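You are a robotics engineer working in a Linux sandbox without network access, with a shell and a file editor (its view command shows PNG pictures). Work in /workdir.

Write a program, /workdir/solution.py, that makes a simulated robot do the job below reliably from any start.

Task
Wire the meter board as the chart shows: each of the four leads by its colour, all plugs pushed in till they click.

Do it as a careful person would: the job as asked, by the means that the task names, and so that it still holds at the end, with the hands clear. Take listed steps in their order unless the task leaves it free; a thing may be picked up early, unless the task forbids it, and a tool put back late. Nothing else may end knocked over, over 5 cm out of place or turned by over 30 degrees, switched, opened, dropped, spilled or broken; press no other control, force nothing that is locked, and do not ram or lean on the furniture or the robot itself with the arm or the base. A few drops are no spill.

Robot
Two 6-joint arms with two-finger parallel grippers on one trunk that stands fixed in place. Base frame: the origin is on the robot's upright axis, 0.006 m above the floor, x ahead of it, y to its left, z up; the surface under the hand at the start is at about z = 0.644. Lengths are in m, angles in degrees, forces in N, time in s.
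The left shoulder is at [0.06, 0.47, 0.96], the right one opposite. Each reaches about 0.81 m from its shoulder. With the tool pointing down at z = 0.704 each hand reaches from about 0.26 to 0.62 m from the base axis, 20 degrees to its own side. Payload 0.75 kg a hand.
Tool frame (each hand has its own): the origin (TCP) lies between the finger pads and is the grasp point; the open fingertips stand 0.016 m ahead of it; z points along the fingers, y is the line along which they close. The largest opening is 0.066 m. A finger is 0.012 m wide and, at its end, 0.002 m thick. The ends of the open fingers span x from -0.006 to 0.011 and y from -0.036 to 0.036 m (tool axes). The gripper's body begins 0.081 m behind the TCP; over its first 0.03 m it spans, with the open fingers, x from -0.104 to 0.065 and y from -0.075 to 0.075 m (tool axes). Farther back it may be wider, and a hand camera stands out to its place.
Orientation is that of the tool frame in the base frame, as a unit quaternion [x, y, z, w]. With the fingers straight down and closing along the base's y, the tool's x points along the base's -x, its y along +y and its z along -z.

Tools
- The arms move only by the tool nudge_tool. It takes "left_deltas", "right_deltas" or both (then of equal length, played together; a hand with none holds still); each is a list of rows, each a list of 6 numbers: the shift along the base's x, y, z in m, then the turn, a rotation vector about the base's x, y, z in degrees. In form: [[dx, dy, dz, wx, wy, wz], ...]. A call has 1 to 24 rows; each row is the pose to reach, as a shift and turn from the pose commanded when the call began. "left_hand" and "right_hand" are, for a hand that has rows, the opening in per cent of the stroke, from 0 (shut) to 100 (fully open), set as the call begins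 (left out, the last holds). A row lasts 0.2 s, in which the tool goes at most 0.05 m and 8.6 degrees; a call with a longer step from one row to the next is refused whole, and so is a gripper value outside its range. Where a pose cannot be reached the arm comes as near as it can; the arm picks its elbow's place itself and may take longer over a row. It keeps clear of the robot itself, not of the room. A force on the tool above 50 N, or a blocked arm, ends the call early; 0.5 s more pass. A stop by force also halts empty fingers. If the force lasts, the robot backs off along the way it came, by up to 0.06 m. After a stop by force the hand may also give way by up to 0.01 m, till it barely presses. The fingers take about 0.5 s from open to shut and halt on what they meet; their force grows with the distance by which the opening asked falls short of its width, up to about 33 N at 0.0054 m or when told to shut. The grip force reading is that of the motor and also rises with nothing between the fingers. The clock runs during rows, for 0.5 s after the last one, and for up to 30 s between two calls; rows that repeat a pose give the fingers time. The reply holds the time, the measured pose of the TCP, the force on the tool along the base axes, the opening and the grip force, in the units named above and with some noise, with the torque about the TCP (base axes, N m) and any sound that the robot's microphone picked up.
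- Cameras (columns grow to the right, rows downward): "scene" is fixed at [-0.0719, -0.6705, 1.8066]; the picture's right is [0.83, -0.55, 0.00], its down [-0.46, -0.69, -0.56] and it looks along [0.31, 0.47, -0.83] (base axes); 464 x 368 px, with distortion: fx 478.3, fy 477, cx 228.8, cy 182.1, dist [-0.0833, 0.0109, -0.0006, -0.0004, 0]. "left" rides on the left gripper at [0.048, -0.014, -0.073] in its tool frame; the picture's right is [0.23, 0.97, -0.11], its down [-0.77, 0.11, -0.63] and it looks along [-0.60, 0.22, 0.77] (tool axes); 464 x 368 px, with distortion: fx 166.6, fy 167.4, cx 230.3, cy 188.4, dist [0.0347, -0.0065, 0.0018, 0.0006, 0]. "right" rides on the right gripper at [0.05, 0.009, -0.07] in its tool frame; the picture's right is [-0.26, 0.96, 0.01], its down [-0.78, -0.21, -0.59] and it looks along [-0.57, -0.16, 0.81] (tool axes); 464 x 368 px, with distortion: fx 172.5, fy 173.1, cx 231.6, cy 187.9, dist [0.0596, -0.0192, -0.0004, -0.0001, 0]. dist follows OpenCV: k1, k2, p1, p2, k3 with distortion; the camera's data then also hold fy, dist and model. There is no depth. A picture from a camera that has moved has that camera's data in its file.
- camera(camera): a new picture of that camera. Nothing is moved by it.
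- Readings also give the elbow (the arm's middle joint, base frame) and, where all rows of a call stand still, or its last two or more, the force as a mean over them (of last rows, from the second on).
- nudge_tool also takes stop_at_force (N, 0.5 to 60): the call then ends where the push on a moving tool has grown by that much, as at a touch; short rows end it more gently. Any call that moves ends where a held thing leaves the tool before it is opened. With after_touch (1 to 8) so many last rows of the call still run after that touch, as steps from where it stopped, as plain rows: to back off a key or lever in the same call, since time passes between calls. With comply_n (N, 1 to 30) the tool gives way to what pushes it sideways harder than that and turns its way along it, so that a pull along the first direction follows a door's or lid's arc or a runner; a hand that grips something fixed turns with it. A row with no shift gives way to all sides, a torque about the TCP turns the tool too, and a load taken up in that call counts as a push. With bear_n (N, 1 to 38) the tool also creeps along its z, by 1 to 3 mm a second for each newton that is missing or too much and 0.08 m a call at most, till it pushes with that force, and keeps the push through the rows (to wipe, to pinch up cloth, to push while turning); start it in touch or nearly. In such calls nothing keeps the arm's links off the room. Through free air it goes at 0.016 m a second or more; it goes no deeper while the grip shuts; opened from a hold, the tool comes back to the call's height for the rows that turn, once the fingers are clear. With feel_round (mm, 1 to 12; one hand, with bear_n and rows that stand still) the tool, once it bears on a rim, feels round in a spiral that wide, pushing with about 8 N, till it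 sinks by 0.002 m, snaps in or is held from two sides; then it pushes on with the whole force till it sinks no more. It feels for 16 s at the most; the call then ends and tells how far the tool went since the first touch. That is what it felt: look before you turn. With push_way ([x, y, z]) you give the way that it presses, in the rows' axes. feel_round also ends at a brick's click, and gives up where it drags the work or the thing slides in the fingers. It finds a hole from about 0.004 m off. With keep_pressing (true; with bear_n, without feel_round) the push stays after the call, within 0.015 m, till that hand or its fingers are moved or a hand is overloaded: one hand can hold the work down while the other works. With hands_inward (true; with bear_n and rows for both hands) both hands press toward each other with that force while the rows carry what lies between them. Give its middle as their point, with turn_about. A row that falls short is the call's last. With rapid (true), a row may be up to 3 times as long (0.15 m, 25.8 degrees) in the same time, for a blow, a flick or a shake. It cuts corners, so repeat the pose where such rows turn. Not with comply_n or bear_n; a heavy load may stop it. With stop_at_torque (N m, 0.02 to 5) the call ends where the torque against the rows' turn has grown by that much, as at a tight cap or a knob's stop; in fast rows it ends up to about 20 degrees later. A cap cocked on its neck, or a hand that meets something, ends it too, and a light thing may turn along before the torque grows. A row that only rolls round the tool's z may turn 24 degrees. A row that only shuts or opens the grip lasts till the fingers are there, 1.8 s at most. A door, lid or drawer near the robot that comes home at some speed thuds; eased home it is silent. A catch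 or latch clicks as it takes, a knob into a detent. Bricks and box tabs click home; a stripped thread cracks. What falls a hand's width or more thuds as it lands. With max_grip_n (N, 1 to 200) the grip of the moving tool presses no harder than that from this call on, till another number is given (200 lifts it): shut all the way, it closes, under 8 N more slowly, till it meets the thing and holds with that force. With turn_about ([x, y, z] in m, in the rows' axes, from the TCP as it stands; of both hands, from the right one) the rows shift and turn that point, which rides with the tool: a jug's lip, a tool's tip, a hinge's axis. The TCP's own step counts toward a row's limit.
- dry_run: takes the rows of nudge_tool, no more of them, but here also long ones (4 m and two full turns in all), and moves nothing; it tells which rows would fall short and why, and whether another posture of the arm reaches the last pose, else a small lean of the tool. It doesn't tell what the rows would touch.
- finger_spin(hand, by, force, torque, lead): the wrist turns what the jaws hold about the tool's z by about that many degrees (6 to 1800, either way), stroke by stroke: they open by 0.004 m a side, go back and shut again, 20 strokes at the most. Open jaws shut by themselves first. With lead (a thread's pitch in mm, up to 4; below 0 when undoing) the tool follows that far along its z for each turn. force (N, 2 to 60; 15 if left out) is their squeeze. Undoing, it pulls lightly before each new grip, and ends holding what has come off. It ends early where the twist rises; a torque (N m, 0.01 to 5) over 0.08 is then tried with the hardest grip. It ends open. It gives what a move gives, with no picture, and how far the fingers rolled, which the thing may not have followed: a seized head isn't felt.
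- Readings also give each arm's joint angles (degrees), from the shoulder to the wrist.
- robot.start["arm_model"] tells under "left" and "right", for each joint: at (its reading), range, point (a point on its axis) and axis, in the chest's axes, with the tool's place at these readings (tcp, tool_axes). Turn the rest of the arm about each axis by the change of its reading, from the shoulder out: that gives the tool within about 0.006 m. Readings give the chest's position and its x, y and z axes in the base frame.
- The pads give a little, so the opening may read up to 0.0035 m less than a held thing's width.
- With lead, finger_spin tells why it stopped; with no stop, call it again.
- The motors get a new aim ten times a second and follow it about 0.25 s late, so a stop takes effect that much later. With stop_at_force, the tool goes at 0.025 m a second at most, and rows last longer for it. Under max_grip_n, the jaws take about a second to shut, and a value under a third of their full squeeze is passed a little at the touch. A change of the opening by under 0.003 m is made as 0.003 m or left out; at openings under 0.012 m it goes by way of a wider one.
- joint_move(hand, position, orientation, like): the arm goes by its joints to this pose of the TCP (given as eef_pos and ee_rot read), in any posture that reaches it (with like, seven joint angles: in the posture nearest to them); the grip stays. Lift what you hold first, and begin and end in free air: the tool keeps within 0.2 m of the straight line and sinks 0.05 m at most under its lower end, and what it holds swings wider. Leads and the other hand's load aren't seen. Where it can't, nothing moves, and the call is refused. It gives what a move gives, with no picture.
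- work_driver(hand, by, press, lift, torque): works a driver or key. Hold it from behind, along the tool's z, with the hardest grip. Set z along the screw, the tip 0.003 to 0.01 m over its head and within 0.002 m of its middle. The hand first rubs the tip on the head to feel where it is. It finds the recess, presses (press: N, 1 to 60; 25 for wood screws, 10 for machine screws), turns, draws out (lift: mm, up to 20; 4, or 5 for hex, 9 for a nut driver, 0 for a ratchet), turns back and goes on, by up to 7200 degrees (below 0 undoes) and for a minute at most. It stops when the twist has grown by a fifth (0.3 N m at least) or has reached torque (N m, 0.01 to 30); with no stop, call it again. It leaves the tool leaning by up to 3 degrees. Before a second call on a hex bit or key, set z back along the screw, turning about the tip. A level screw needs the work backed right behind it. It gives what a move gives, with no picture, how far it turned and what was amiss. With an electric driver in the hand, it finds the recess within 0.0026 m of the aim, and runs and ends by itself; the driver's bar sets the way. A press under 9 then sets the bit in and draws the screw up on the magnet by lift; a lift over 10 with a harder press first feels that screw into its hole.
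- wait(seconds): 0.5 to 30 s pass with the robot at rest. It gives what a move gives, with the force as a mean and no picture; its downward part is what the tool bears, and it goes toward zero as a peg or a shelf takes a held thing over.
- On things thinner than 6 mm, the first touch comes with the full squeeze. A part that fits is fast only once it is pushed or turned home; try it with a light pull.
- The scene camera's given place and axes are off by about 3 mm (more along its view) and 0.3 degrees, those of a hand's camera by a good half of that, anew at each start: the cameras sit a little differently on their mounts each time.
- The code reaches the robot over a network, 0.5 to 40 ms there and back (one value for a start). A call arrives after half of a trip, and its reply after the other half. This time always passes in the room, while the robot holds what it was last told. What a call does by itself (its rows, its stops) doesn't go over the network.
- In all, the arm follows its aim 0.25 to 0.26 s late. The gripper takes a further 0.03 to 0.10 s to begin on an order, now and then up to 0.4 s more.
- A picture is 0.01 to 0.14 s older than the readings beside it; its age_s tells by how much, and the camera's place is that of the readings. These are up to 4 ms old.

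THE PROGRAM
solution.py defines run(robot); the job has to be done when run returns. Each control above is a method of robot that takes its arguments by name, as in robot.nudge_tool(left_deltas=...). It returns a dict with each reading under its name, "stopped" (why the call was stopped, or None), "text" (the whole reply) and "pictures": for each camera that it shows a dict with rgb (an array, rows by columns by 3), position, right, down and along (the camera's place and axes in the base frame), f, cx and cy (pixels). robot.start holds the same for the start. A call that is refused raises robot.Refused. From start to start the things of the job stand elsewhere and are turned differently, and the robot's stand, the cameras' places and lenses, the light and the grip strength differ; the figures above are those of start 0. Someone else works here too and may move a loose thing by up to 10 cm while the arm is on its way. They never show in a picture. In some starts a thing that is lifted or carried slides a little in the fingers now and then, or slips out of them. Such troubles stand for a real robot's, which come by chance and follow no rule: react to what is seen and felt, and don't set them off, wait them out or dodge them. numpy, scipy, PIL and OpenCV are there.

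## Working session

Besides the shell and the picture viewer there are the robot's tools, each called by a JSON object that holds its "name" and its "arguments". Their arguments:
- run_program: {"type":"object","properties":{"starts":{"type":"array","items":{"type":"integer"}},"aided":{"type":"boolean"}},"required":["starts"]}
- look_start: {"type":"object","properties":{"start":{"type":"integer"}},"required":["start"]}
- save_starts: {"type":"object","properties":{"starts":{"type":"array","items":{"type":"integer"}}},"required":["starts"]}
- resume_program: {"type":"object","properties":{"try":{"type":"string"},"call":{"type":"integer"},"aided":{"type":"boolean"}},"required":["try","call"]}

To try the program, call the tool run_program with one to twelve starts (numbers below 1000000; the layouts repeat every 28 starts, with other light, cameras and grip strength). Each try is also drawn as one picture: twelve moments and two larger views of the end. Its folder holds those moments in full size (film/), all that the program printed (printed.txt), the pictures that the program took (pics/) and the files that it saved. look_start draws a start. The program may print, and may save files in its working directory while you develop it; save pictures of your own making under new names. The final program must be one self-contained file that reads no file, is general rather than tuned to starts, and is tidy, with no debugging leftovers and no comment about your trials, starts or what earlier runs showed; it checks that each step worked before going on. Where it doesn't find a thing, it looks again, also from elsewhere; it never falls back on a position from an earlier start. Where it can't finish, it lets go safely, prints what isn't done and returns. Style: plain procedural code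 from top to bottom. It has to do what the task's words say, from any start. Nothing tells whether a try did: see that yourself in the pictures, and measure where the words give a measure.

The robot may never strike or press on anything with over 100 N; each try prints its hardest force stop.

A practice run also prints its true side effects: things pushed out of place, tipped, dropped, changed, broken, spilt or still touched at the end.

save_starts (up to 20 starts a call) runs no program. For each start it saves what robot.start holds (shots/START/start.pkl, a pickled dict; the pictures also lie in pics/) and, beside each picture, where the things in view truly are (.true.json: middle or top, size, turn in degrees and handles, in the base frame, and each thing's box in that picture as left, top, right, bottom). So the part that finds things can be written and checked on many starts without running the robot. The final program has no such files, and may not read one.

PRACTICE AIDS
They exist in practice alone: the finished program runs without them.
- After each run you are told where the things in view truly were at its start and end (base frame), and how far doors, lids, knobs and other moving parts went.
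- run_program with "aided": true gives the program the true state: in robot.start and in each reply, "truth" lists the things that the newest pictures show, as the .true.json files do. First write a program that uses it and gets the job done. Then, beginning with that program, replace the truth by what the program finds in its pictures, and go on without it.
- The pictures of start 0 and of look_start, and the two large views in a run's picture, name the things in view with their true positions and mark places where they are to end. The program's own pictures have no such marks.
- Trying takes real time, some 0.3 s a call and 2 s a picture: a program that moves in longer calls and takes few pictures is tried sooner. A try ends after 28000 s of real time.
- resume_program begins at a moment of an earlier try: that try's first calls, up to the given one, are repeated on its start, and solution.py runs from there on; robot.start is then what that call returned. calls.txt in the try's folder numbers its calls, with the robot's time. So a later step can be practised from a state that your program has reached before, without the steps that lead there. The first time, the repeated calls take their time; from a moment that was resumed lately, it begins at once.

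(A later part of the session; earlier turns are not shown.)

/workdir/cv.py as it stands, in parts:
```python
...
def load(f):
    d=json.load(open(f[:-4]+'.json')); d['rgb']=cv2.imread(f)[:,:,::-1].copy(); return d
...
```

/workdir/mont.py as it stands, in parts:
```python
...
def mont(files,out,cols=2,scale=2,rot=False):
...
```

View /workdir/v/a.png

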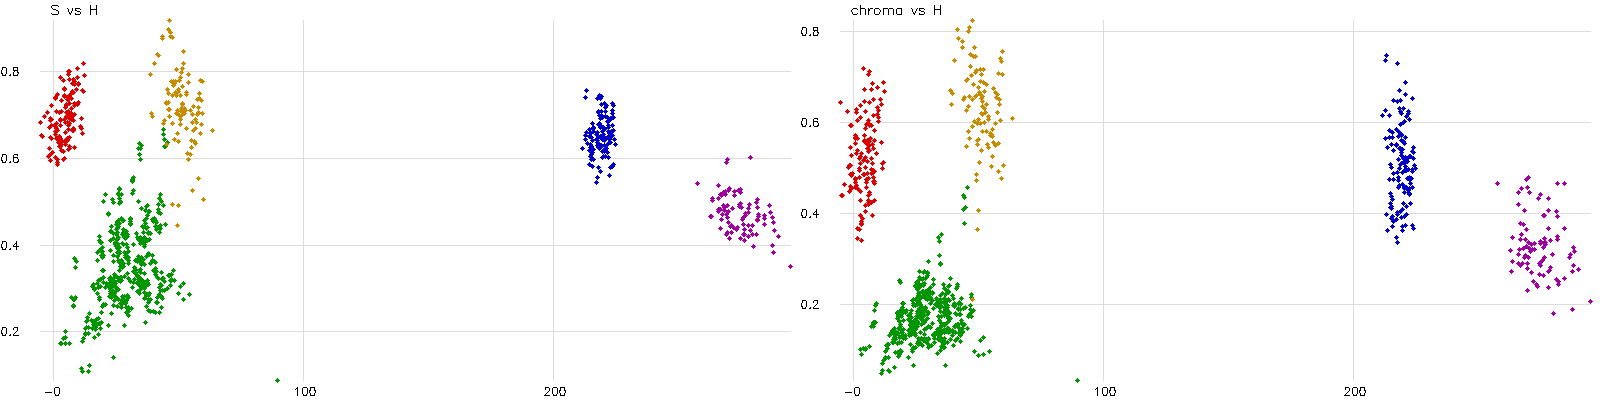

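```bash
cd /workdir && ls && cat kin.py exp_ctl.py
```

```text
cv.py
exp_base.py
exp_ctl.py
fing.py
kin.py
mont.py
mp.py
ortho.py
pics
plot.py
runs
sfm.py
sfm2.py
shots
solution.py
st.py
start0
th0.py
v
import numpy as np
from scipy.spatial.transform import Rotation as Rot
JO=[0,1,3,4,5,6]
def arm_from(start,h):
    m=start['arm_model'][h]; c=np.array(start['chest position']); A=np.array(start['chest axes']).T
    ax=np.array(m['axis'])[JO]@A.T
    return dict(at=np.radians(m['at'])[JO],pt=np.array(m['point'])[JO]@A.T+c,ax=ax/np.linalg.norm(ax,axis=1)[:,None],tcp=A@m['tcp']+c,R=Rot.from_matrix(A@np.array(m['tool_axes']).T).as_matrix())
def fk(a,q):
    R=np.eye(3);t=np.zeros(3);P=[];X=[]
    for i in range(6):
        P.append(R@a['pt'][i]+t);X.append(R@a['ax'][i])
        Ri=Rot.from_rotvec(a['ax'][i]*(q[i]-a['at'][i])).as_matrix()
        t=R@(a['pt'][i]-Ri@a['pt'][i])+t;R=R@Ri
    p=R@a['tcp']+t
    J=np.vstack([np.cross(X,p-np.array(P)).T,np.array(X).T])
    return p,R@a['R'],J
def ik(a,p,R,q):
    q=np.array(q)
    for _ in range(30):
        p0,R0,J=fk(a,q); e=np.r_[p-p0,Rot.from_matrix(R@R0.T).as_rotvec()]
        if np.abs(e).max()<1e-7: break
        d=np.linalg.solve(J.T@J+1e-6*np.eye(6),J.T@e); q=q+d*min(1,0.4/np.abs(d).max())
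    return q
def tool_rot(yaw,pitch,roll=0):
    return (Rot.from_euler('z',yaw,degrees=True)*Rot.from_euler('x',roll,degrees=True)*Rot.from_euler('y',-pitch,degrees=True)*Rot.from_quat([0,1,0,0])).as_matrix()
import pickle
np.set_printoptions(precision=2,suppress=True,linewidth=200)
LOG=[];OUT=open('out.txt','w')
def P(*a): print(*a,file=OUT,flush=True)
BAND=np.radians([0.22,1.3,0.3,0.25,0.3,0.3])
def setup(robot,S=None):
    global RB,ARM
    RB=robot;S=S or robot.start;ARM={h:arm_from(S,h) for h in ('left','right')}
    for h,a in ARM.items():
        a['cp']=np.array(S[h+'_eef_pos']);a['cR']=Rot.from_quat(S[h+'_ee_rot']).as_matrix()
        a['bias']=np.radians([0,0,1,0,-0.5,0]);a['edge']=np.array([a['bias']-BAND,a['bias']+BAND])
    note(robot.start)
    for a in ARM.values(): a['qc']=a['q'].copy()
    LOG.append(('start',robot.start))
def note(r):
    for h,a in ARM.items():
        a['q']=ik(a,np.array(r[h+'_eef_pos']),Rot.from_quat(r[h+'_ee_rot']).as_matrix(),np.radians(r[h+'_joint angles'])[JO]);a['r']=r
def truepose(h,q):
    p,R,J=fk(ARM[h],q);t=TH[h]
    dq=t[:6]+np.array([0,J[2,1]*t[15],J[2,2]*t[16],J[2,3]*t[18],J[2,4]*t[17],0]);x=J@dq+np.r_[t[12:15],0,0,0]
    return p+x[:3],Rot.from_rotvec(x[3:]).as_matrix()@R
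def solve(h,p,R,q):
    for _ in range(40):
        p0,R0=truepose(h,q);e=np.r_[p-p0,Rot.from_matrix(R@R0.T).as_rotvec()]
        if abs(e).max()<1e-6: break
        d=np.linalg.solve(fk(ARM[h],q)[2],e);q=q+d*min(1,.3/abs(d).max())
    return q
def send(h,qs,**kw):
    a=ARM[h];ps=[fk(a,q)[:2] for q in qs]
    rows=[list(map(float,np.r_[p-a['cp'],Rot.from_matrix(R@a['cR'].T).as_rotvec(degrees=True)])) for p,R in ps]
    r=RB.nudge_tool(**{h+'_deltas':rows},**kw);note(r)
    a['cp'],a['cR']=ps[-1];a['qc']=qs[-1]
    LOG.append(('go',h,qs,r))
    extra=[l for l in r['text'].split('\n') if not l.startswith(('left_','right_','chest','time_s','left joints','right joints'))]
    if extra: P('   >>',extra)
    if r['stopped']: a['qc']=a['q'].copy();a['cp'],a['cR']=fk(a,a['q'])[:2]
    return r
def go(h,p,R,**kw):
    a=ARM[h];p0,R0=truepose(h,a['q']);dp=np.array(p)-p0;dr=Rot.from_matrix(R@R0.T).as_rotvec()
    n=int(max(1,np.ceil(np.linalg.norm(dp)/0.025),np.ceil(np.linalg.norm(dr)/0.1)));q=a['q'];qs=[];off=a['q']-a['qc']
    for i in range(1,n+1):
        q2=solve(h,p0+dp*i/n,Rot.from_rotvec(dr*i/n).as_matrix()@R0,q)
        off=np.where(q2-q>1e-3,a['edge'][0],np.where(q2-q<-1e-3,a['edge'][1],off));q=q2;qs.append(q-off)
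    return send(h,qs,**kw)
def fine(h,p,R,tol=0.0005,n=6):
    a=ARM[h];qt=solve(h,np.array(p),R,a['q']);run=np.radians([0.8,3.2,1.2,1.0,1.0,1.0])*[1,1,-1,1,1,1];qc=qt-np.where(run>0,a['edge'][0],a['edge'][1]);errs=[]
    for i in range(n):
        send(h,[qc-run,qc-run,qc])
        e=truepose(h,a['q'])[0]-p;errs.append(np.round(e*1000,1))
        if i==0:
            P('   ',np.degrees(a['q']-qt))
            qc[3:]=a['q'][3:]-a['edge'].mean(0)[3:];run[3:]=0
        if np.linalg.norm(e)<tol: break
        qc=qc.copy();qc[:3]-=np.linalg.solve(fk(a,a['q'])[2][:3,:3],e)
    P('fine',*errs)
def pic(c):
    r=RB.camera(camera=c); LOG.append(('pic',c,r,{h:ARM[h]['q'] for h in ARM})); return r
def show(h,tag,name=None):
    a=ARM[h];r=a['r'];p,R=truepose(h,a['q']);T=[t for t in pic(h).get('truth',[]) if 'plug' in t['name'] and np.linalg.norm(t['centre']-p)<0.03]
    P(tag,np.round(p*1000,1),'F',r[h+'_ft_force'],'w',r[h+'_gripper_width'],r[h+'_grip_force'],[(t['centre'],t['yaw']+90,t['tilt'],t['foot_top_z']) for t in T])
def run(robot):
    try: main(robot)
    finally: pickle.dump(LOG,open('log.pkl','wb'))
STIFF=np.array([150,330,330,60,240,60.])
def sync(h,p,R):
    a=ARM[h];q=solve(h,np.array(p),R,a['q']);p,R=fk(a,q)[:2]
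    r=RB.joint_move(hand=h,position=list(map(float,p)),orientation=list(map(float,Rot.from_matrix(R).as_quat())),like=list(map(float,np.insert(np.degrees(q),2,0))));note(r)
    a['cp'],a['cR'],a['qc']=p,R,q;LOG.append(('go',h,[q],r));P('sync',np.degrees(a['q']-q),r['time_s'])
def learn(h):
    a=ARM[h];q=a['qc'].copy();run=np.radians([1.5,3.5,-2.5,2,2,2]);E=[]
    for s in(1,-1,1,-1):
        send(h,[q-s*run*k for k in(.5,1,1,.6,.3,.15,0)]);E.append(a['q']-q)
    E=np.array(E);A,B=E[::2].mean(0),E[1::2].mean(0);a['edge']=np.array([np.where(run>0,A,B),np.where(run>0,B,A)]);P('edges',np.degrees(E))
```

```bash
cd /workdir && cat cv.py fing.py sfm2.py mont.py mp.py; cat solution.py
```

```text
import numpy as np,cv2,json,glob,pickle
from scipy.spatial.transform import Rotation as Rot
def load(f):
    d=json.load(open(f[:-4]+'.json')); d['rgb']=cv2.imread(f)[:,:,::-1].copy(); return d
def camR(c): return np.array([c['right'],c['down'],c['along']]).T
def proj(c,P):
    X=(np.asarray(P,float)-c['position'])@camR(c)
    x=X[...,0]/X[...,2];y=X[...,1]/X[...,2];k1,k2,p1,p2,k3=c['dist'];r=x*x+y*y;g=1+r*(k1+r*(k2+r*k3))
    return np.stack([c['f']*(x*g+2*p1*x*y+p2*(r+2*x*x))+c['cx'],c['fy']*(y*g+p1*(r+2*y*y)+2*p2*x*y)+c['cy']],-1)
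from cv import *
from scipy.ndimage import map_coordinates as mc, gaussian_filter as gf
from scipy.optimize import least_squares
from mont import mont
np.set_printoptions(precision=2,suppress=True,linewidth=200)
C=[]
for s in range(40):
    S=pickle.load(open(f'shots/{s}/start.pkl','rb'))
    for h in('left','right'):
        c=dict(S['pictures'][h]);m=S['arm_model'][h];Rt=np.array(m['tool_axes']).T;p=np.array(m['tcp'])+S['chest position']
        c['right'],c['down'],c['along']=(Rt.T@camR(c)).T;c['position']=Rt.T@(c['position']-p);c['g']=c['rgb'].astype(float).mean(2);C.append(c)
G0=np.array([[-22,38,-46],[-2,33,13],[-1,33,15.5],[7,33,15.5],[9,35,14],[16,48,-20]],float);G0=np.vstack([G0,G0*[1,-1,1]]);SG=np.full((12,3),4.);SG[[2,3,8,9],1]=.02
def pts(G):
    P=[];D=[]
    for (a,b),n in zip(G.reshape(6,2,3),(14,5,10)*2):
        t=np.linspace(.1,.9,n)[:,None];P.append(a+(b-a)*t);D.append((b-a)+0*t)
    P=np.vstack(P)/1000;D=np.vstack(D)/1e5;return P,D*np.sign(P[:,1:2])
def nrm(c,P,D):
    uv=proj(c,P);d=proj(c,P+D)-uv;d/=np.linalg.norm(d,axis=-1,keepdims=True);return uv,np.stack([d[...,1],-d[...,0]],-1)
G=G0.copy();T=np.zeros((80,3))
grid=np.stack(np.meshgrid(*[np.arange(-6,6.1,0.75)]*3),-1).reshape(-1,1,3)/1000
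for it in range(4):
    P,D=pts(G);O=[]
    for i,c in enumerate(C):
        if it in(0,2):
            uv,n=nrm(c,P-grid,D);g=gf(np.log(c['g']+10),1.2);f=lambda u:mc(g,[u[...,1],u[...,0]],order=1)
            T[i]=grid[np.clip(f(uv+2*n)-f(uv-2*n),-.7,.7).sum(1).argmax(),0]*1000
        uv,n=nrm(c,P-T[i]/1000,D);k=np.arange(-5,5.1,.25);u=uv[:,None]+k[:,None]*n[:,None];pr=np.gradient(mc(gf(c['g'],.7),[u[...,1],u[...,0]],order=3),axis=1)
        j=pr.argmax(1);w=np.maximum(pr-0.6*pr.max(1,keepdims=True),0)*(abs(k-k[j][:,None])<2)+1e-9;O.append((uv+n*((w*k).sum(1)/w.sum(1))[:,None],n*(pr.max(1)>1.5)[:,None]))
    def res(x):
        P,_=pts(x[:36].reshape(12,3));T=x[36:].reshape(-1,3)
        return np.concatenate([((proj(c,P-T[i]/1000)-O[i][0])*O[i][1]).sum(1)/0.5 for i,c in enumerate(C)]+[T.ravel()/2,(x[:36]-G0.ravel())/SG.ravel(),T.mean(0)*50,50*(x[:18].reshape(6,3)-x[18:36].reshape(6,3)*[1,-1,1]).ravel()])
    o=least_squares(res,np.r_[G.ravel(),T.ravel()],loss='soft_l1',max_nfev=10);G=o.x[:36].reshape(12,3);T=o.x[36:].reshape(-1,3)
    print(np.median(abs(o.fun[:80*58]))*.5,T.std(0),T[::2].mean(0),T[1::2].mean(0))
print(G[:6],T[[0,1,2,3,16,17]])
from sfm import *
def basis2(c):
    A=np.zeros((6,2,21));k=int(c['h']=='right');J=c['J'];A[:,k,:6]=J;A[:3,k,6:9]=c['Rt'];A[3:,k,9:12]=c['Rt']
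    A[:3,k,12:15]=np.eye(3)
    q=c['q']
    A[:,k,15]=J[:,1]*J[2,1];A[:,k,16]=J[:,2]*J[2,2];A[:,k,17]=J[:,4]*J[2,4];A[:,k,18]=J[:,3]*J[2,3]
    A[:,k,19]=J[:,4]*np.tanh(J[2,4]/0.01);A[:,k,20]=J[:,3]*np.tanh(J[2,3]/0.01)
    return A.reshape(6,-1)
for s in (0,1,8):
    V,T,o=pickle.load(open(f'v/sfm005_{s}.pkl','rb'))
    vi,pi,ray=T;ok=(o['e']<1.0)&o['good'][pi]
    ids,p2=np.unique(pi[ok],return_inverse=True);T=(vi[ok],p2,ray[ok])
    if s==0:
        for i in range(0,len(V),3): print(V[i]['h'][0],(T[0]==i).sum(),V[i]['pt'],o['eps'][i]*[1000,1000,1000,57.3,57.3,57.3],o['x'][i]*[1000,1000,1000,57.3,57.3,57.3])
    sg=([0.05]*6+[0.003]*3+[0.005]*3+[0.01]*3+[0.05]*4+[0.01]*2)*2
    o=ba(V,*T,basis2,sg,[0.002]*3+[0.006]*3,its=40)
    u=np.array([57.3]*6+[1000]*3+[57.3]*3+[1000]*3+[57.3]*6);print(o['th'].reshape(2,-1)*u)
    pickle.dump((V,T,o),open(f'v/sfm2_{s}.pkl','wb'))
print(o['sd'].reshape(2,-1)*u)
import sys,cv2,numpy as np
def mont(files,out,cols=2,scale=2,rot=False):
    ims=[]
    for f in files:
        im=cv2.imread(f) if isinstance(f,str) else f
        if rot: im=im[::-1,::-1]
        ims.append(cv2.resize(im,None,fx=scale,fy=scale,interpolation=cv2.INTER_CUBIC))
    h=max(i.shape[0] for i in ims);w=max(i.shape[1] for i in ims)
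    rows=(len(ims)+cols-1)//cols
    M=np.zeros((rows*h,cols*w,3),np.uint8)
    for k,i in enumerate(ims): M[k//cols*h:k//cols*h+i.shape[0],k%cols*w:k%cols*w+i.shape[1]]=i
    cv2.imwrite(out,M)
if __name__=='__main__':
    mont(sys.argv[4:],sys.argv[1],int(sys.argv[2]),float(sys.argv[3]))
import sys,glob
from mont import mont
# mp.py out cols scale run pattern...
run=sys.argv[4]
d=glob.glob(f'runs/{run}*')[0]
fs=[]
for p in sys.argv[5:]: fs+=sorted(glob.glob(f'{d}/pics/{p}*.png'))
print([f.split('/')[-1] for f in fs])
mont(fs,sys.argv[1],int(sys.argv[2]),float(sys.argv[3]),rot=True)
import numpy as np
from scipy.spatial.transform import Rotation as Rot
JO=[0,1,3,4,5,6]
def arm_from(start,h):
    m=start['arm_model'][h]; c=np.array(start['chest position']); A=np.array(start['chest axes']).T
    ax=np.array(m['axis'])[JO]@A.T
    return dict(at=np.radians(m['at'])[JO],pt=np.array(m['point'])[JO]@A.T+c,ax=ax/np.linalg.norm(ax,axis=1)[:,None],tcp=A@m['tcp']+c,R=Rot.from_matrix(A@np.array(m['tool_axes']).T).as_matrix())
def fk(a,q):
    R=np.eye(3);t=np.zeros(3);P=[];X=[]
    for i in range(6):
        P.append(R@a['pt'][i]+t);X.append(R@a['ax'][i])
        Ri=Rot.from_rotvec(a['ax'][i]*(q[i]-a['at'][i])).as_matrix()
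        t=R@(a['pt'][i]-Ri@a['pt'][i])+t;R=R@Ri
    p=R@a['tcp']+t
    J=np.vstack([np.cross(X,p-np.array(P)).T,np.array(X).T])
    return p,R@a['R'],J
def ik(a,p,R,q):
    q=np.array(q)
    for _ in range(30):
        p0,R0,J=fk(a,q); e=np.r_[p-p0,Rot.from_matrix(R@R0.T).as_rotvec()]
        if np.abs(e).max()<1e-7: break
        d=np.linalg.solve(J.T@J+1e-6*np.eye(6),J.T@e); q=q+d*min(1,0.4/np.abs(d).max())
    return q
def tool_rot(yaw,pitch,roll=0):
    return (Rot.from_euler('z',yaw,degrees=True)*Rot.from_euler('x',roll,degrees=True)*Rot.from_euler('y',-pitch,degrees=True)*Rot.from_quat([0,1,0,0])).as_matrix()
import pickle
np.set_printoptions(precision=2,suppress=True,linewidth=200)
LOG=[];OUT=open('out.txt','w')
def P(*a): print(*a,file=OUT,flush=True)
BAND=np.radians([0.22,1.3,0.3,0.25,0.3,0.3])
def setup(robot,S=None):
    global RB,ARM
    RB=robot;S=S or robot.start;ARM={h:arm_from(S,h) for h in ('left','right')}
    for h,a in ARM.items():
        a['cp']=np.array(S[h+'_eef_pos']);a['cR']=Rot.from_quat(S[h+'_ee_rot']).as_matrix()
        a['bias']=np.radians([0,0,1,0,-0.5,0]);a['edge']=np.array([a['bias']-BAND,a['bias']+BAND])
    note(robot.start)
    for a in ARM.values(): a['qc']=a['q'].copy()
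    LOG.append(('start',robot.start))
def note(r):
    for h,a in ARM.items():
        a['q']=ik(a,np.array(r[h+'_eef_pos']),Rot.from_quat(r[h+'_ee_rot']).as_matrix(),np.radians(r[h+'_joint angles'])[JO]);a['r']=r
def truepose(h,q):
    p,R,J=fk(ARM[h],q);t=TH[h]
    dq=t[:6]+np.array([0,J[2,1]*t[15],J[2,2]*t[16],J[2,3]*t[18],J[2,4]*t[17],0]);x=J@dq+np.r_[t[12:15],0,0,0]
    return p+x[:3],Rot.from_rotvec(x[3:]).as_matrix()@R
def solve(h,p,R,q):
    for _ in range(40):
        p0,R0=truepose(h,q);e=np.r_[p-p0,Rot.from_matrix(R@R0.T).as_rotvec()]
        if abs(e).max()<1e-6: break
        d=np.linalg.solve(fk(ARM[h],q)[2],e);q=q+d*min(1,.3/abs(d).max())
    return q
def send(h,qs,**kw):
    a=ARM[h];ps=[fk(a,q)[:2] for q in qs]
    rows=[list(map(float,np.r_[p-a['cp'],Rot.from_matrix(R@a['cR'].T).as_rotvec(degrees=True)])) for p,R in ps]
    r=RB.nudge_tool(**{h+'_deltas':rows},**kw);note(r)
    a['cp'],a['cR']=ps[-1];a['qc']=qs[-1]
    LOG.append(('go',h,qs,r))
    extra=[l for l in r['text'].split('\n') if not l.startswith(('left_','right_','chest','time_s','left joints','right joints'))]
    if extra: P('   >>',extra)
    if r['stopped']: a['qc']=a['q'].copy();a['cp'],a['cR']=fk(a,a['q'])[:2]
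    return r
def go(h,p,R,**kw):
    a=ARM[h];p0,R0=truepose(h,a['q']);dp=np.array(p)-p0;dr=Rot.from_matrix(R@R0.T).as_rotvec()
    n=int(max(1,np.ceil(np.linalg.norm(dp)/0.025),np.ceil(np.linalg.norm(dr)/0.1)));q=a['q'];qs=[];off=a['q']-a['qc']
    for i in range(1,n+1):
        q2=solve(h,p0+dp*i/n,Rot.from_rotvec(dr*i/n).as_matrix()@R0,q)
        off=np.where(q2-q>1e-3,a['edge'][0],np.where(q2-q<-1e-3,a['edge'][1],off));q=q2;qs.append(q-off)
    return send(h,qs,**kw)
def fine(h,p,R,tol=0.0005,n=6):
    a=ARM[h];qt=solve(h,np.array(p),R,a['q']);run=np.radians([0.8,3.2,1.2,1.0,1.0,1.0])*[1,1,-1,1,1,1];qc=qt-np.where(run>0,a['edge'][0],a['edge'][1]);errs=[]
    for i in range(n):
        send(h,[qc-run,qc-run,qc])
        e=truepose(h,a['q'])[0]-p;errs.append(np.round(e*1000,1))
        if i==0:
            P('   ',np.degrees(a['q']-qt))
            qc[3:]=a['q'][3:]-a['edge'].mean(0)[3:];run[3:]=0
        if np.linalg.norm(e)<tol: break
        qc=qc.copy();qc[:3]-=np.linalg.solve(fk(a,a['q'])[2][:3,:3],e)
    P('fine',*errs)
def pic(c):
    r=RB.camera(camera=c); LOG.append(('pic',c,r,{h:ARM[h]['q'] for h in ARM})); return r
def show(h,tag,name=None):
    a=ARM[h];r=a['r'];p,R=truepose(h,a['q']);T=[t for t in pic(h).get('truth',[]) if 'plug' in t['name'] and np.linalg.norm(t['centre']-p)<0.03]
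    P(tag,np.round(p*1000,1),'F',r[h+'_ft_force'],'w',r[h+'_gripper_width'],r[h+'_grip_force'],[(t['centre'],t['yaw']+90,t['tilt'],t['foot_top_z']) for t in T])
def run(robot):
    try: main(robot)
    finally: pickle.dump(LOG,open('log.pkl','wb'))
STIFF=np.array([150,330,330,60,240,60.])
def sync(h,p,R):
    a=ARM[h];q=solve(h,np.array(p),R,a['q']);p,R=fk(a,q)[:2]
    r=RB.joint_move(hand=h,position=list(map(float,p)),orientation=list(map(float,Rot.from_matrix(R).as_quat())),like=list(map(float,np.insert(np.degrees(q),2,0))));note(r)
    a['cp'],a['cR'],a['qc']=p,R,q;LOG.append(('go',h,[q],r));P('sync',np.degrees(a['q']-q),r['time_s'])
def learn(h):
    a=ARM[h];q=a['qc'].copy();run=np.radians([1.5,3.5,-2.5,2,2,2]);E=[]
    for s in(1,-1,1,-1):
        send(h,[q-s*run*k for k in(.5,1,1,.6,.3,.15,0)]);E.append(a['q']-q)
    E=np.array(E);A,B=E[::2].mean(0),E[1::2].mean(0);a['edge']=np.array([np.where(run>0,A,B),np.where(run>0,B,A)]);P('edges',np.degrees(E))
TH={'left':np.array([0.032055, 0.00113, -0.00053, -0.10224, -0.019362, 0.007758, 0.001928, 0.000501, -0.002897, -0.00463, -0.001144, -7.4e-05, -0.004952, -0.001906, -0.001668, -0.001569, 0.00183, 0.008755, 0.002305, -0.000308, -0.0008]),'right':np.array([-0.009367, 0.00019, 0.001652, 0.036284, -0.014579, -0.038948, 0.000865, 0.00106, -0.000702, -0.002524, -0.000643, -0.000387, -0.002046, 0.001083, 0.000174, 0.00118, 0.004136, 0.003953, -0.002818, -0.000314, -4.6e-05])}
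def main(robot):
    setup(robot);z=0.644;up=np.array([0,0,1.]);rng=np.random.default_rng(0)
    sync('left',[0.36,0.25,z+0.2],tool_rot(0,0));sync('right',[0.36,-0.25,z+0.2],tool_rot(0,0))
    n=np.array([1,-0.029,0]);t=np.cross(up,n)
    for h,name,near,sy,sz in(('left','yellow n',[0.402,0.228],0.2065,0.677),('right','red po',[0.342,-0.083],-0.140,0.678),('right','purple u',[0.341,-0.238],-0.302,0.678),('right','purple s',[0.386,-0.359],-0.3945,0.679)):
        go(h,[near[0],near[1],z+0.15],tool_rot(0,0))
        T=min([t for t in pic(h)['truth'] if name in t['name']],key=lambda t:np.linalg.norm(np.subtract(t['centre'][:2],near)))
        R=tool_rot(T['yaw']+90,12);g=np.r_[T['centre'][:2],z+0.018]-R[:,2]*[1,1,0]*0.012;a=ARM[h]
        go(h,g+up*0.05,R,**{h+'_hand':50});learn(h);go(h,g+up*0.02,R);show(h,'above')
        go(h,g,R);show(h,'down')
        send(h,[a['qc']]*3,**{h+'_hand':0});show(h,'closed');dz=truepose(h,a['q'])[0][2]-z-T['size'][1]/2
        go(h,g+up*0.04,R);show(h,'lift')
        s=np.array([0.4758+0.029*sy,sy,sz+dz])-n*(T['size'][2]/2+0.002);R=tool_rot(-1.7,12)
        go(h,s-n*0.04+up*0.02,R);learn(h);go(h,s-n*0.012,R);show(h,'pre')
        ins=[]
        for k in range(50):
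            o=rng.uniform(-0.003,0.003,2);o=t*o[0]+up*o[1]
            go(h,s-n*0.012+o,R);go(h,s-n*0.004+o,R);e0=(truepose(h,a['q'])[0]-s)*1000
            go(h,s+n*0.001+o,R);e1=(truepose(h,a['q'])[0]-s)*1000
            r=go(h,s+n*0.005+o,R);p=truepose(h,a['q'])[0];e=(p-s)*1000
            P('poke',name[:8].replace(' ','_'),*np.round(np.r_[o[1:]*1000,e0,e1,e,r[h+'_ft_force']],1));ins.append(e)
            if k%10==0: pic(h)
            go(h,p-n*0.012,R)
        ins=np.array(ins);o=ins[ins[:,0].argmax()]*[0,1,1]/1000
        for k in range(6):
            go(h,s-n*0.012+o,R);go(h,s-n*0.004+o,R);go(h,s+n*0.005+o,R);p=truepose(h,a['q'])[0]
            if (p-s)[0]*1000>ins[:,0].max()-1.5: break
        for F in range(0,36,4):
            q=solve(h,truepose(h,a['q'])[0]+n*0.002,truepose(h,a['q'])[1],a['q'])
            r=send(h,[q-np.where(q>a['q'],*a['edge'])+fk(a,q)[2][:3].T@n*F/STIFF]);show(h,'push%d'%F)
            if r['stopped'] or 'click' in r['text']: P(r['text']);P([k for k in r]);break
        send(h,[a['q']-a['edge'].mean(0)]);send(h,[a['qc']]*2,**{h+'_hand':45});show(h,'open');p=truepose(h,a['q'])[0];go(h,p+up*0.04-n*0.01,R);show(h,'away')
        go(h,p+up*0.12-n*0.08,R)
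```

```bash
cd /workdir && cat sfm.py ortho.py st.py; ls runs runs/008_start0 v; python3 -c "
import pickle,numpy as np
np.set_printoptions(precision=2,suppress=True,linewidth=200)
u=np.array([57.3]*6+[1000]*3+[57.3]*3+[1000]*3+[57.3]*6)
for s in (0,1,8):
    V,T,o=pickle.load(open(f'v/sfm2_{s}.pkl','rb'));print(o['th'].reshape(2,-1)*u)
S=pickle.load(open('shots/0/start.pkl','rb'))
print(S.keys());print(S['arm_model']['left']);print({k:v for k,v in S['pictures']['left'].items() if k!='rgb'})
"
```

```text
import sys
from cv import *
from kin import *
import scipy.sparse as sp, scipy.sparse.csgraph as cg
np.set_printoptions(precision=2,suppress=True,linewidth=200)
def rays(c,uv):
    K=np.array([[c['f'],0,c['cx']],[0,c['fy'],c['cy']],[0,0,1]])
    xy=cv2.undistortPointsIter(np.asarray(uv,float).reshape(-1,1,2),K,np.array(c['dist'],float),None,None,(3,40,1e-9)).reshape(-1,2)
    return np.c_[xy,np.ones(len(xy))]
def skew(v):
    S=np.zeros(v.shape[:-1]+(3,3));S[...,0,1]=-v[...,2];S[...,0,2]=v[...,1];S[...,1,2]=-v[...,0];return S-S.swapaxes(-1,-2)
def loadrun(run,s):
    S=pickle.load(open(f'shots/{s}/start.pkl','rb'));V=[]
    for h in('left','right'):
        a=arm_from(S,h);c0=S['pictures'][h];Rt=a['R']
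        Rm=Rt.T@camR(c0);tm=Rt.T@(c0['position']-a['tcp'])
        cs=[load(f) for f in sorted(glob.glob(f'runs/{run}_start{s}/pics/*{h}.png'))]
        G=np.array([cv2.cvtColor(c['rgb'],cv2.COLOR_RGB2GRAY) for c in cs])
        mask=cv2.erode(np.uint8(np.percentile(G,85,axis=0)>85),np.ones((7,7)))
        sift=cv2.SIFT_create(contrastThreshold=0.02,enable_precise_upscale=True)
        for c,g in zip(cs,G):
            c['R']=Rot.from_matrix(camR(c)).as_matrix();c['h']=h;c['Rt']=c['R']@Rm.T;c['pt']=c['position']-c['Rt']@tm
            c['q']=ik(a,c['pt'],c['Rt'],a['at']);c['J']=fk(a,c['q'])[2];c['arm']=a
            k,d=sift.detectAndCompute(g,mask);c['uv']=np.array([x.pt for x in k]);c['d']=np.sqrt(d/d.sum(1,keepdims=True));c['ray']=rays(c,c['uv'])
            V.append(c)
    return V
def tracks(V):
    off=np.cumsum([0]+[len(c['uv']) for c in V]);E=[]
    for i,a in enumerate(V):
        for j in range(i):
            b=V[j]
            if np.linalg.norm(np.subtract(a['position'],b['position']))>0.3: continue
            D=2-2*a['d']@b['d'].T;m=D.argmin(1);s=np.partition(D,1,axis=1)
            ok=np.flatnonzero((s[:,0]<0.55*s[:,1])&(D.argmin(0)[m]==np.arange(len(m))))
            if len(ok)<12: continue
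            ra=a['ray'][ok];rb=b['ray'][m[ok]]
            Em,inl=cv2.findEssentialMat(ra[:,:2].copy(),rb[:,:2].copy(),np.eye(3),cv2.RANSAC,0.999,0.8/a['f'])
            if inl is None or inl.sum()<12: continue
            ok=ok[inl.ravel()>0];E+=list(zip(off[i]+ok,off[j]+m[ok]))
    E=np.array(E);n,lab=cg.connected_components(sp.coo_matrix((np.ones(len(E)),E.T),shape=(off[-1],)*2),directed=False)
    vi=np.repeat(np.arange(len(V)),np.diff(off));ray=np.vstack([c['ray'] for c in V])
    keep=np.bincount(lab)[lab]>=4
    return vi[keep],np.unique(lab[keep],return_inverse=True)[1],ray[keep]
def ba(V,vi,pi,ray,basis,sig_th,sig_e,its=25,X=None,verbose=True):
    n=len(V);A=np.array([basis(c) for c in V]);P=A.shape[2];m=pi.max()+1
    R0=np.array([c['R'] for c in V]);C0=np.array([c['position'] for c in V]);T0=np.array([c['pt'] for c in V]);f=np.array([c['f'] for c in V])[vi]
    th=np.zeros(P);eps=np.zeros((n,6))
    if X is None:
        d=np.einsum('nij,nj->ni',R0[vi],ray);d/=np.linalg.norm(d,axis=1)[:,None];M=np.eye(3)-d[:,:,None]*d[:,None]*0.97
        H=np.zeros((m,3,3));g=np.zeros((m,3));np.add.at(H,pi,M);np.add.at(g,pi,np.einsum('nij,nj->ni',M,C0[vi]+d*0.3));X=np.linalg.solve(H,g[...,None])[...,0]
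    B=np.hstack([A.reshape(-1,P),np.eye(6*n)]);pri=np.r_[1/np.array(sig_th)**2,np.tile(1/np.array(sig_e)**2,n)]*0.3**2
    for it in range(its):
        x=A@th+eps;dR=Rot.from_rotvec(x[:,3:]).as_matrix();R=dR@R0;T=T0+x[:,:3];C=T+np.einsum('nij,nj->ni',dR,C0-T0)
        Y=np.einsum('nji,nj->ni',R[vi],X[pi]-C[vi]);z=np.maximum(Y[:,2],0.02);r=(Y[:,:2]/z[:,None]-ray[:,:2])*f[:,None]
        e=np.linalg.norm(r,axis=1);s=max(0.6,20*0.7**it);w=1/(1+(e/s)**2)*(Y[:,2]>0.02)
        if it>12: w*=e<2
        D=np.zeros((len(r),2,3));D[:,0,0]=D[:,1,1]=1/z;D[:,:,2]=-Y[:,:2]/z[:,None]**2;D*=(f*np.sqrt(w))[:,None,None];rw=r*np.sqrt(w)[:,None]
        Jx=D@R[vi].swapaxes(1,2);Jc=np.concatenate([-Jx,Jx@skew(X[pi]-T[vi])],2)
        Hx=np.zeros((m,3,3));np.add.at(Hx,pi,Jx.swapaxes(1,2)@Jx);Hx+=np.eye(3)*(30 if it>10 else 3000);gx=np.zeros((m,3));np.add.at(gx,pi,np.einsum('nij,ni->nj',Jx,rw))
        W=np.zeros((n,6,m,3));np.add.at(W,(vi,slice(None),pi),Jc.swapaxes(1,2)@Jx);W=W.reshape(6*n,m,3)
        Hc=np.zeros((n,6,n,6));np.add.at(Hc,(vi,slice(None),vi),Jc.swapaxes(1,2)@Jc);gc=np.zeros((n,6));np.add.at(gc,vi,np.einsum('nij,ni->nj',Jc,rw))
        Hi=np.linalg.inv(Hx);WH=np.einsum('amj,mjk->amk',W,Hi).reshape(6*n,-1)
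        Sm=Hc.reshape(6*n,-1)-WH@W.reshape(6*n,-1).T;gs=gc.ravel()-WH@gx.ravel()
        Hf=B.T@Sm@B+np.diag(pri);d=-np.linalg.solve(Hf,B.T@gs+pri*np.r_[th,eps.ravel()])
        th+=d[:P];eps+=d[P:].reshape(n,6);dX=np.einsum('mjk,mk->mj',Hi,gx+np.einsum('amj,a->mj',W,B@d));X=X-np.clip(dX,-.1,.1)
    sd=np.sqrt(np.diag(np.linalg.inv(Hf)))[:P]*0.3
    if verbose: print('obs',len(e),'pts',m,'inl',(e<1.5).mean().round(2),'med',np.median(e).round(3),'eps rms',np.sqrt((eps**2).mean(0))*[1000,1000,1000,57.3,57.3,57.3])
    good=np.bincount(pi,e<1)>=4
    return dict(th=th,sd=sd,eps=eps,X=X,R=R,C=C,x=x,e=e,good=good)
def basis1(c):
    A=np.zeros((6,2,12));k=int(c['h']=='right');A[:,k,:6]=c['J'];A[:3,k,6:9]=c['Rt'];A[3:,k,9:]=c['Rt'];return A.reshape(6,-1)
if __name__=='__main__':
    run,s=sys.argv[1:3];V=loadrun(run,s);T=tracks(V)
    sg=([0.05]*6+[0.003]*3+[0.005]*3)*2
    o=ba(V,*T,basis1,sg,[0.003]*3+[0.01]*3)
    u=np.array([57.3]*6+[1000]*3+[57.3]*3);print(o['th'].reshape(2,-1)*u);print(o['sd'].reshape(2,-1)*u)
    pickle.dump((V,T,o),open(f'v/sfm{run}_{s}.pkl','wb'))
from sfm import *
from mont import mont
def truecam(c,R,C):
    d=dict(c);d['right'],d['down'],d['along']=R.T;d['position']=C;return d
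def sample(c,P,mask):
    uv=proj(c,P).astype(np.float32);Y=(P-c['position'])@camR(c)
    ok=(Y[...,2]/np.linalg.norm(Y,axis=-1)>0.55)&(cv2.remap(mask,uv[...,0],uv[...,1],cv2.INTER_NEAREST)>0)
    return cv2.remap(c['rgb'],uv[...,0],uv[...,1],cv2.INTER_CUBIC).astype(float),ok
if __name__=='__main__':
  ims=[];tops=[]
  for s,z in((0,0.644),(1,0.767),(8,0.846)):
    V,T,o=pickle.load(open(f'v/sfm2_{s}.pkl','rb'))
    X=o['X'][o['good']];X=X[(X[:,2]>z+0.015)&(X[:,2]<z+0.05)&(X[:,0]<0.7)&(X[:,0]>0.45)]
    best=0
    for a in np.arange(-.3,.3,.002):
        d=X[:,0]-a*X[:,1];n=(abs(d[:,None]-d)<0.002).sum(1)
        if n.max()>best: best=n.max();inl=abs(d-d[n.argmax()])<0.002
    a,b=np.polyfit(X[inl,1],X[inl,0],1);print(s,'face x=',b,'slope',a,np.degrees(-np.arctan(a)),best,len(X))
    M={h:cv2.erode(np.uint8(np.percentile([c['rgb'].mean(2) for c in V if c['h']==h],85,axis=0)>85),np.ones((7,7))) for h in('left','right')}
    u=np.array([a,1,0])/np.hypot(a,1)
    ys,zs=np.meshgrid(np.arange(0.45,-0.5,-0.0005),np.arange(0.08,-0.01,-0.0005));P=np.array([b,0,z])+ys[...,None]*u+zs[...,None]*[0,0,1]
    ys,xs=np.meshgrid(np.arange(0.45,-0.5,-0.0005),np.arange(0.52,0.3,-0.0005));Q=np.stack([xs,ys,xs*0+z+0.007],-1)
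    for G,nrm,out in((P,[1,0,0],ims),(Q,[0,0,-1],tops)):
        if s and out is tops: continue
        acc=0;ws=1e-30
        for i,c in enumerate(V):
            if (T[0]==i).sum()<15: continue
            c=truecam(c,o['R'][i],o['C'][i]);im,ok=sample(c,G,M[c['h']]);d=G-c['position'];r=np.linalg.norm(d,axis=-1);w=ok*(np.maximum(d@nrm,0)/r**3)**4
            acc=acc+im*w[...,None];ws=ws+w
        out.append(np.uint8(np.clip(acc/ws[...,None],0,255))[:,:,::-1].copy())
    if s==0:
      for t in json.load(open('shots/0/pics/000_scene.true.json'))['things']:
        if 'plug' in t['name']:
            a=np.radians(t['yaw']+90);u=np.array([np.cos(a),np.sin(a),0]);v=np.array([-u[1],u[0],0]);w,h,l=t['size']
            P=np.array([t['centre']+u*l/2*i+v*w/2*j for i,j in[(1,1),(1,-1),(-1,-1),(-1,1)]])
            cv2.polylines(tops[0],[np.int32(np.c_[0.45-P[:,1],0.52-P[:,0]]*2000*16)],True,(0,255,0),1,cv2.LINE_AA,4)
  cv2.imwrite('v/a.png',np.vstack(ims+tops))
import json,pickle,numpy as np
names=set()
for s in range(30):
    T={}
    for c in ['scene','left','right']:
        for t in json.load(open(f'shots/{s}/pics/000_{c}.true.json'))['things']:
            T[(t['name'],tuple(t.get('centre',t.get('top',[0]))))]=t
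    names|={k[0] for k in T}
    st=pickle.load(open(f'shots/{s}/start.pkl','rb'))
    pl=[t for t in T.values() if 'plug' in t['name']]
    z=min(t['foot_top_z'][0] for t in pl)
    print(s,'z',z,'hz',round(st['left_eef_pos'][2]-z,2),' '.join(f"{t['name'][0]}{'s' if 'small' in t['name'] else ''}({t['centre'][0]:.2f},{t['centre'][1]:.2f},{t['yaw']+90:.0f}{'' if t['tilt']==90 else ',T%d'%t['tilt']})" for t in pl))
print(names)
runs:
002_start1
004_start0
005_start0
005_start1
005_start8
006_start0
006_start1
007_start0
008_start0

runs/008_start0:
calls.txt
film
film.png
log.pkl
out.txt
pics
printed.txt
solution.py

v:
a.png
b.png
sfm005_0.pkl
sfm005_1.pkl
sfm005_8.pkl
sfm2_0.pkl
sfm2_1.pkl
sfm2_8.pkl
[[ 1.84  0.06 -0.03 -5.86 -1.11  0.44  1.93  0.5  -2.9  -0.27 -0.07 -0.   -4.95 -1.91 -1.67 -0.09  0.1   0.5   0.13 -0.02 -0.05]
 [-0.54  0.01  0.09  2.08 -0.84 -2.23  0.86  1.06 -0.7  -0.14 -0.04 -0.02 -2.05  1.08  0.17  0.07  0.24  0.23 -0.16 -0.02 -0.  ]]
[[ 0.44 -0.51  0.23 -0.74 -1.62  0.01  0.21  0.96 -0.66 -0.05 -0.07 -0.   -5.71 -1.2  -1.06 -0.31  0.48 -0.27 -0.49  0.03  0.04]
 [ 0.21 -0.59  0.45 -1.5  -0.51 -2.29 -1.62  1.72 -0.52 -0.18 -0.22 -0.02 -4.5   2.2  -0.75 -0.24  0.21  0.15 -0.26  0.03 -0.01]]
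[[ 0.08 -0.27  0.18  0.21 -1.27 -1.87  0.39  0.7  -1.07 -0.02 -0.25  0.02 -5.25  3.68 -2.78  0.04  0.07  0.57  0.22  0.01  0.05]
 [-0.88  0.14  0.3   3.17  0.82  0.77  0.16  0.05 -0.62  0.11  0.04  0.01  3.01  0.62  3.15  0.24  0.58 -0.54  0.39 -0.01 -0.01]]
dict_keys(['stopped', 'text', 'time_s', 'left_eef_pos', 'left_ee_rot', 'left_ft_force', 'left_ft_torque', 'left_gripper_width', 'left_grip_force', 'left_joint angles', 'left_elbow', 'right_eef_pos', 'right_ee_rot', 'right_ft_force', 'right_ft_torque', 'right_gripper_width', 'right_grip_force', 'right_joint angles', 'right_elbow', 'chest position', 'chest axes', 'pictures', 'arm_model'])
{'at': [45.65, 27.92, 0.0, 71.06, 0.05, 81.74, 45.57], 'range': [[-175.0, 175.0], [-104.0, 70.0], [0.0, 0.0], [2.0, 178.0], [-175.0, 175.0], [-105.0, 126.0], [-175.0, 175.0]], 'point': [[0.06, 0.47, -0.048], [0.06, 0.47, 0.0], [0.06, 0.47, 0.0], [0.195, 0.3319, 0.2372], [0.3331, 0.1906, 0.206], [0.4021, 0.12, 0.1904], [0.4011, 0.1209, 0.0856]], 'axis': [[0.0, 0.0, -1.0], [0.7151, 0.699, 0.0], [0.0, 0.0, 0.0], [0.7151, 0.699, 0.0], [-0.6904, 0.7064, 0.1561], [0.715, 0.6991, -0.0009], [0.0094, -0.0084, 0.9999]], 'slides': [False, False, False, False, False, False, False], 'tcp': [0.4003, 0.1217, -0.0094], 'tool_axes': [[-1.0, 0.0005, 0.0086], [0.0005, 1.0, 0.0084], [-0.0086, 0.0084, -0.9999]]}
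{'position': array([0.35, 0.11, 1.02]), 'right': array([-0.23,  0.97,  0.12]), 'down': array([0.77, 0.1 , 0.63]), 'along': array([ 0.59,  0.23, -0.77]), 'f': 166.6, 'cx': 230.3, 'cy': 188.4, 'fy': 167.4, 'dist': array([ 0.03, -0.01,  0.  ,  0.  ,  0.  ]), 'model': 'radial', 'age_s': 0.126}
```

```bash
cd /workdir && python3 -c "
from mont import mont
import glob
fs=[]
for s in (0,1,2,3,4,5): fs+=[f'shots/{s}/pics/'+x for x in ('000_left.png','000_right.png')]
import os
print(os.listdir('shots/0/pics'))
mont(fs,'v/a.png',4,1,True)"
```

```text
['000_scene.png', '000_left.json', '000_left.png', '000_scene.json', '000_scene.true.json', '000_right.true.json', '000_right.png', '000_left.true.json', '000_right.json']
```

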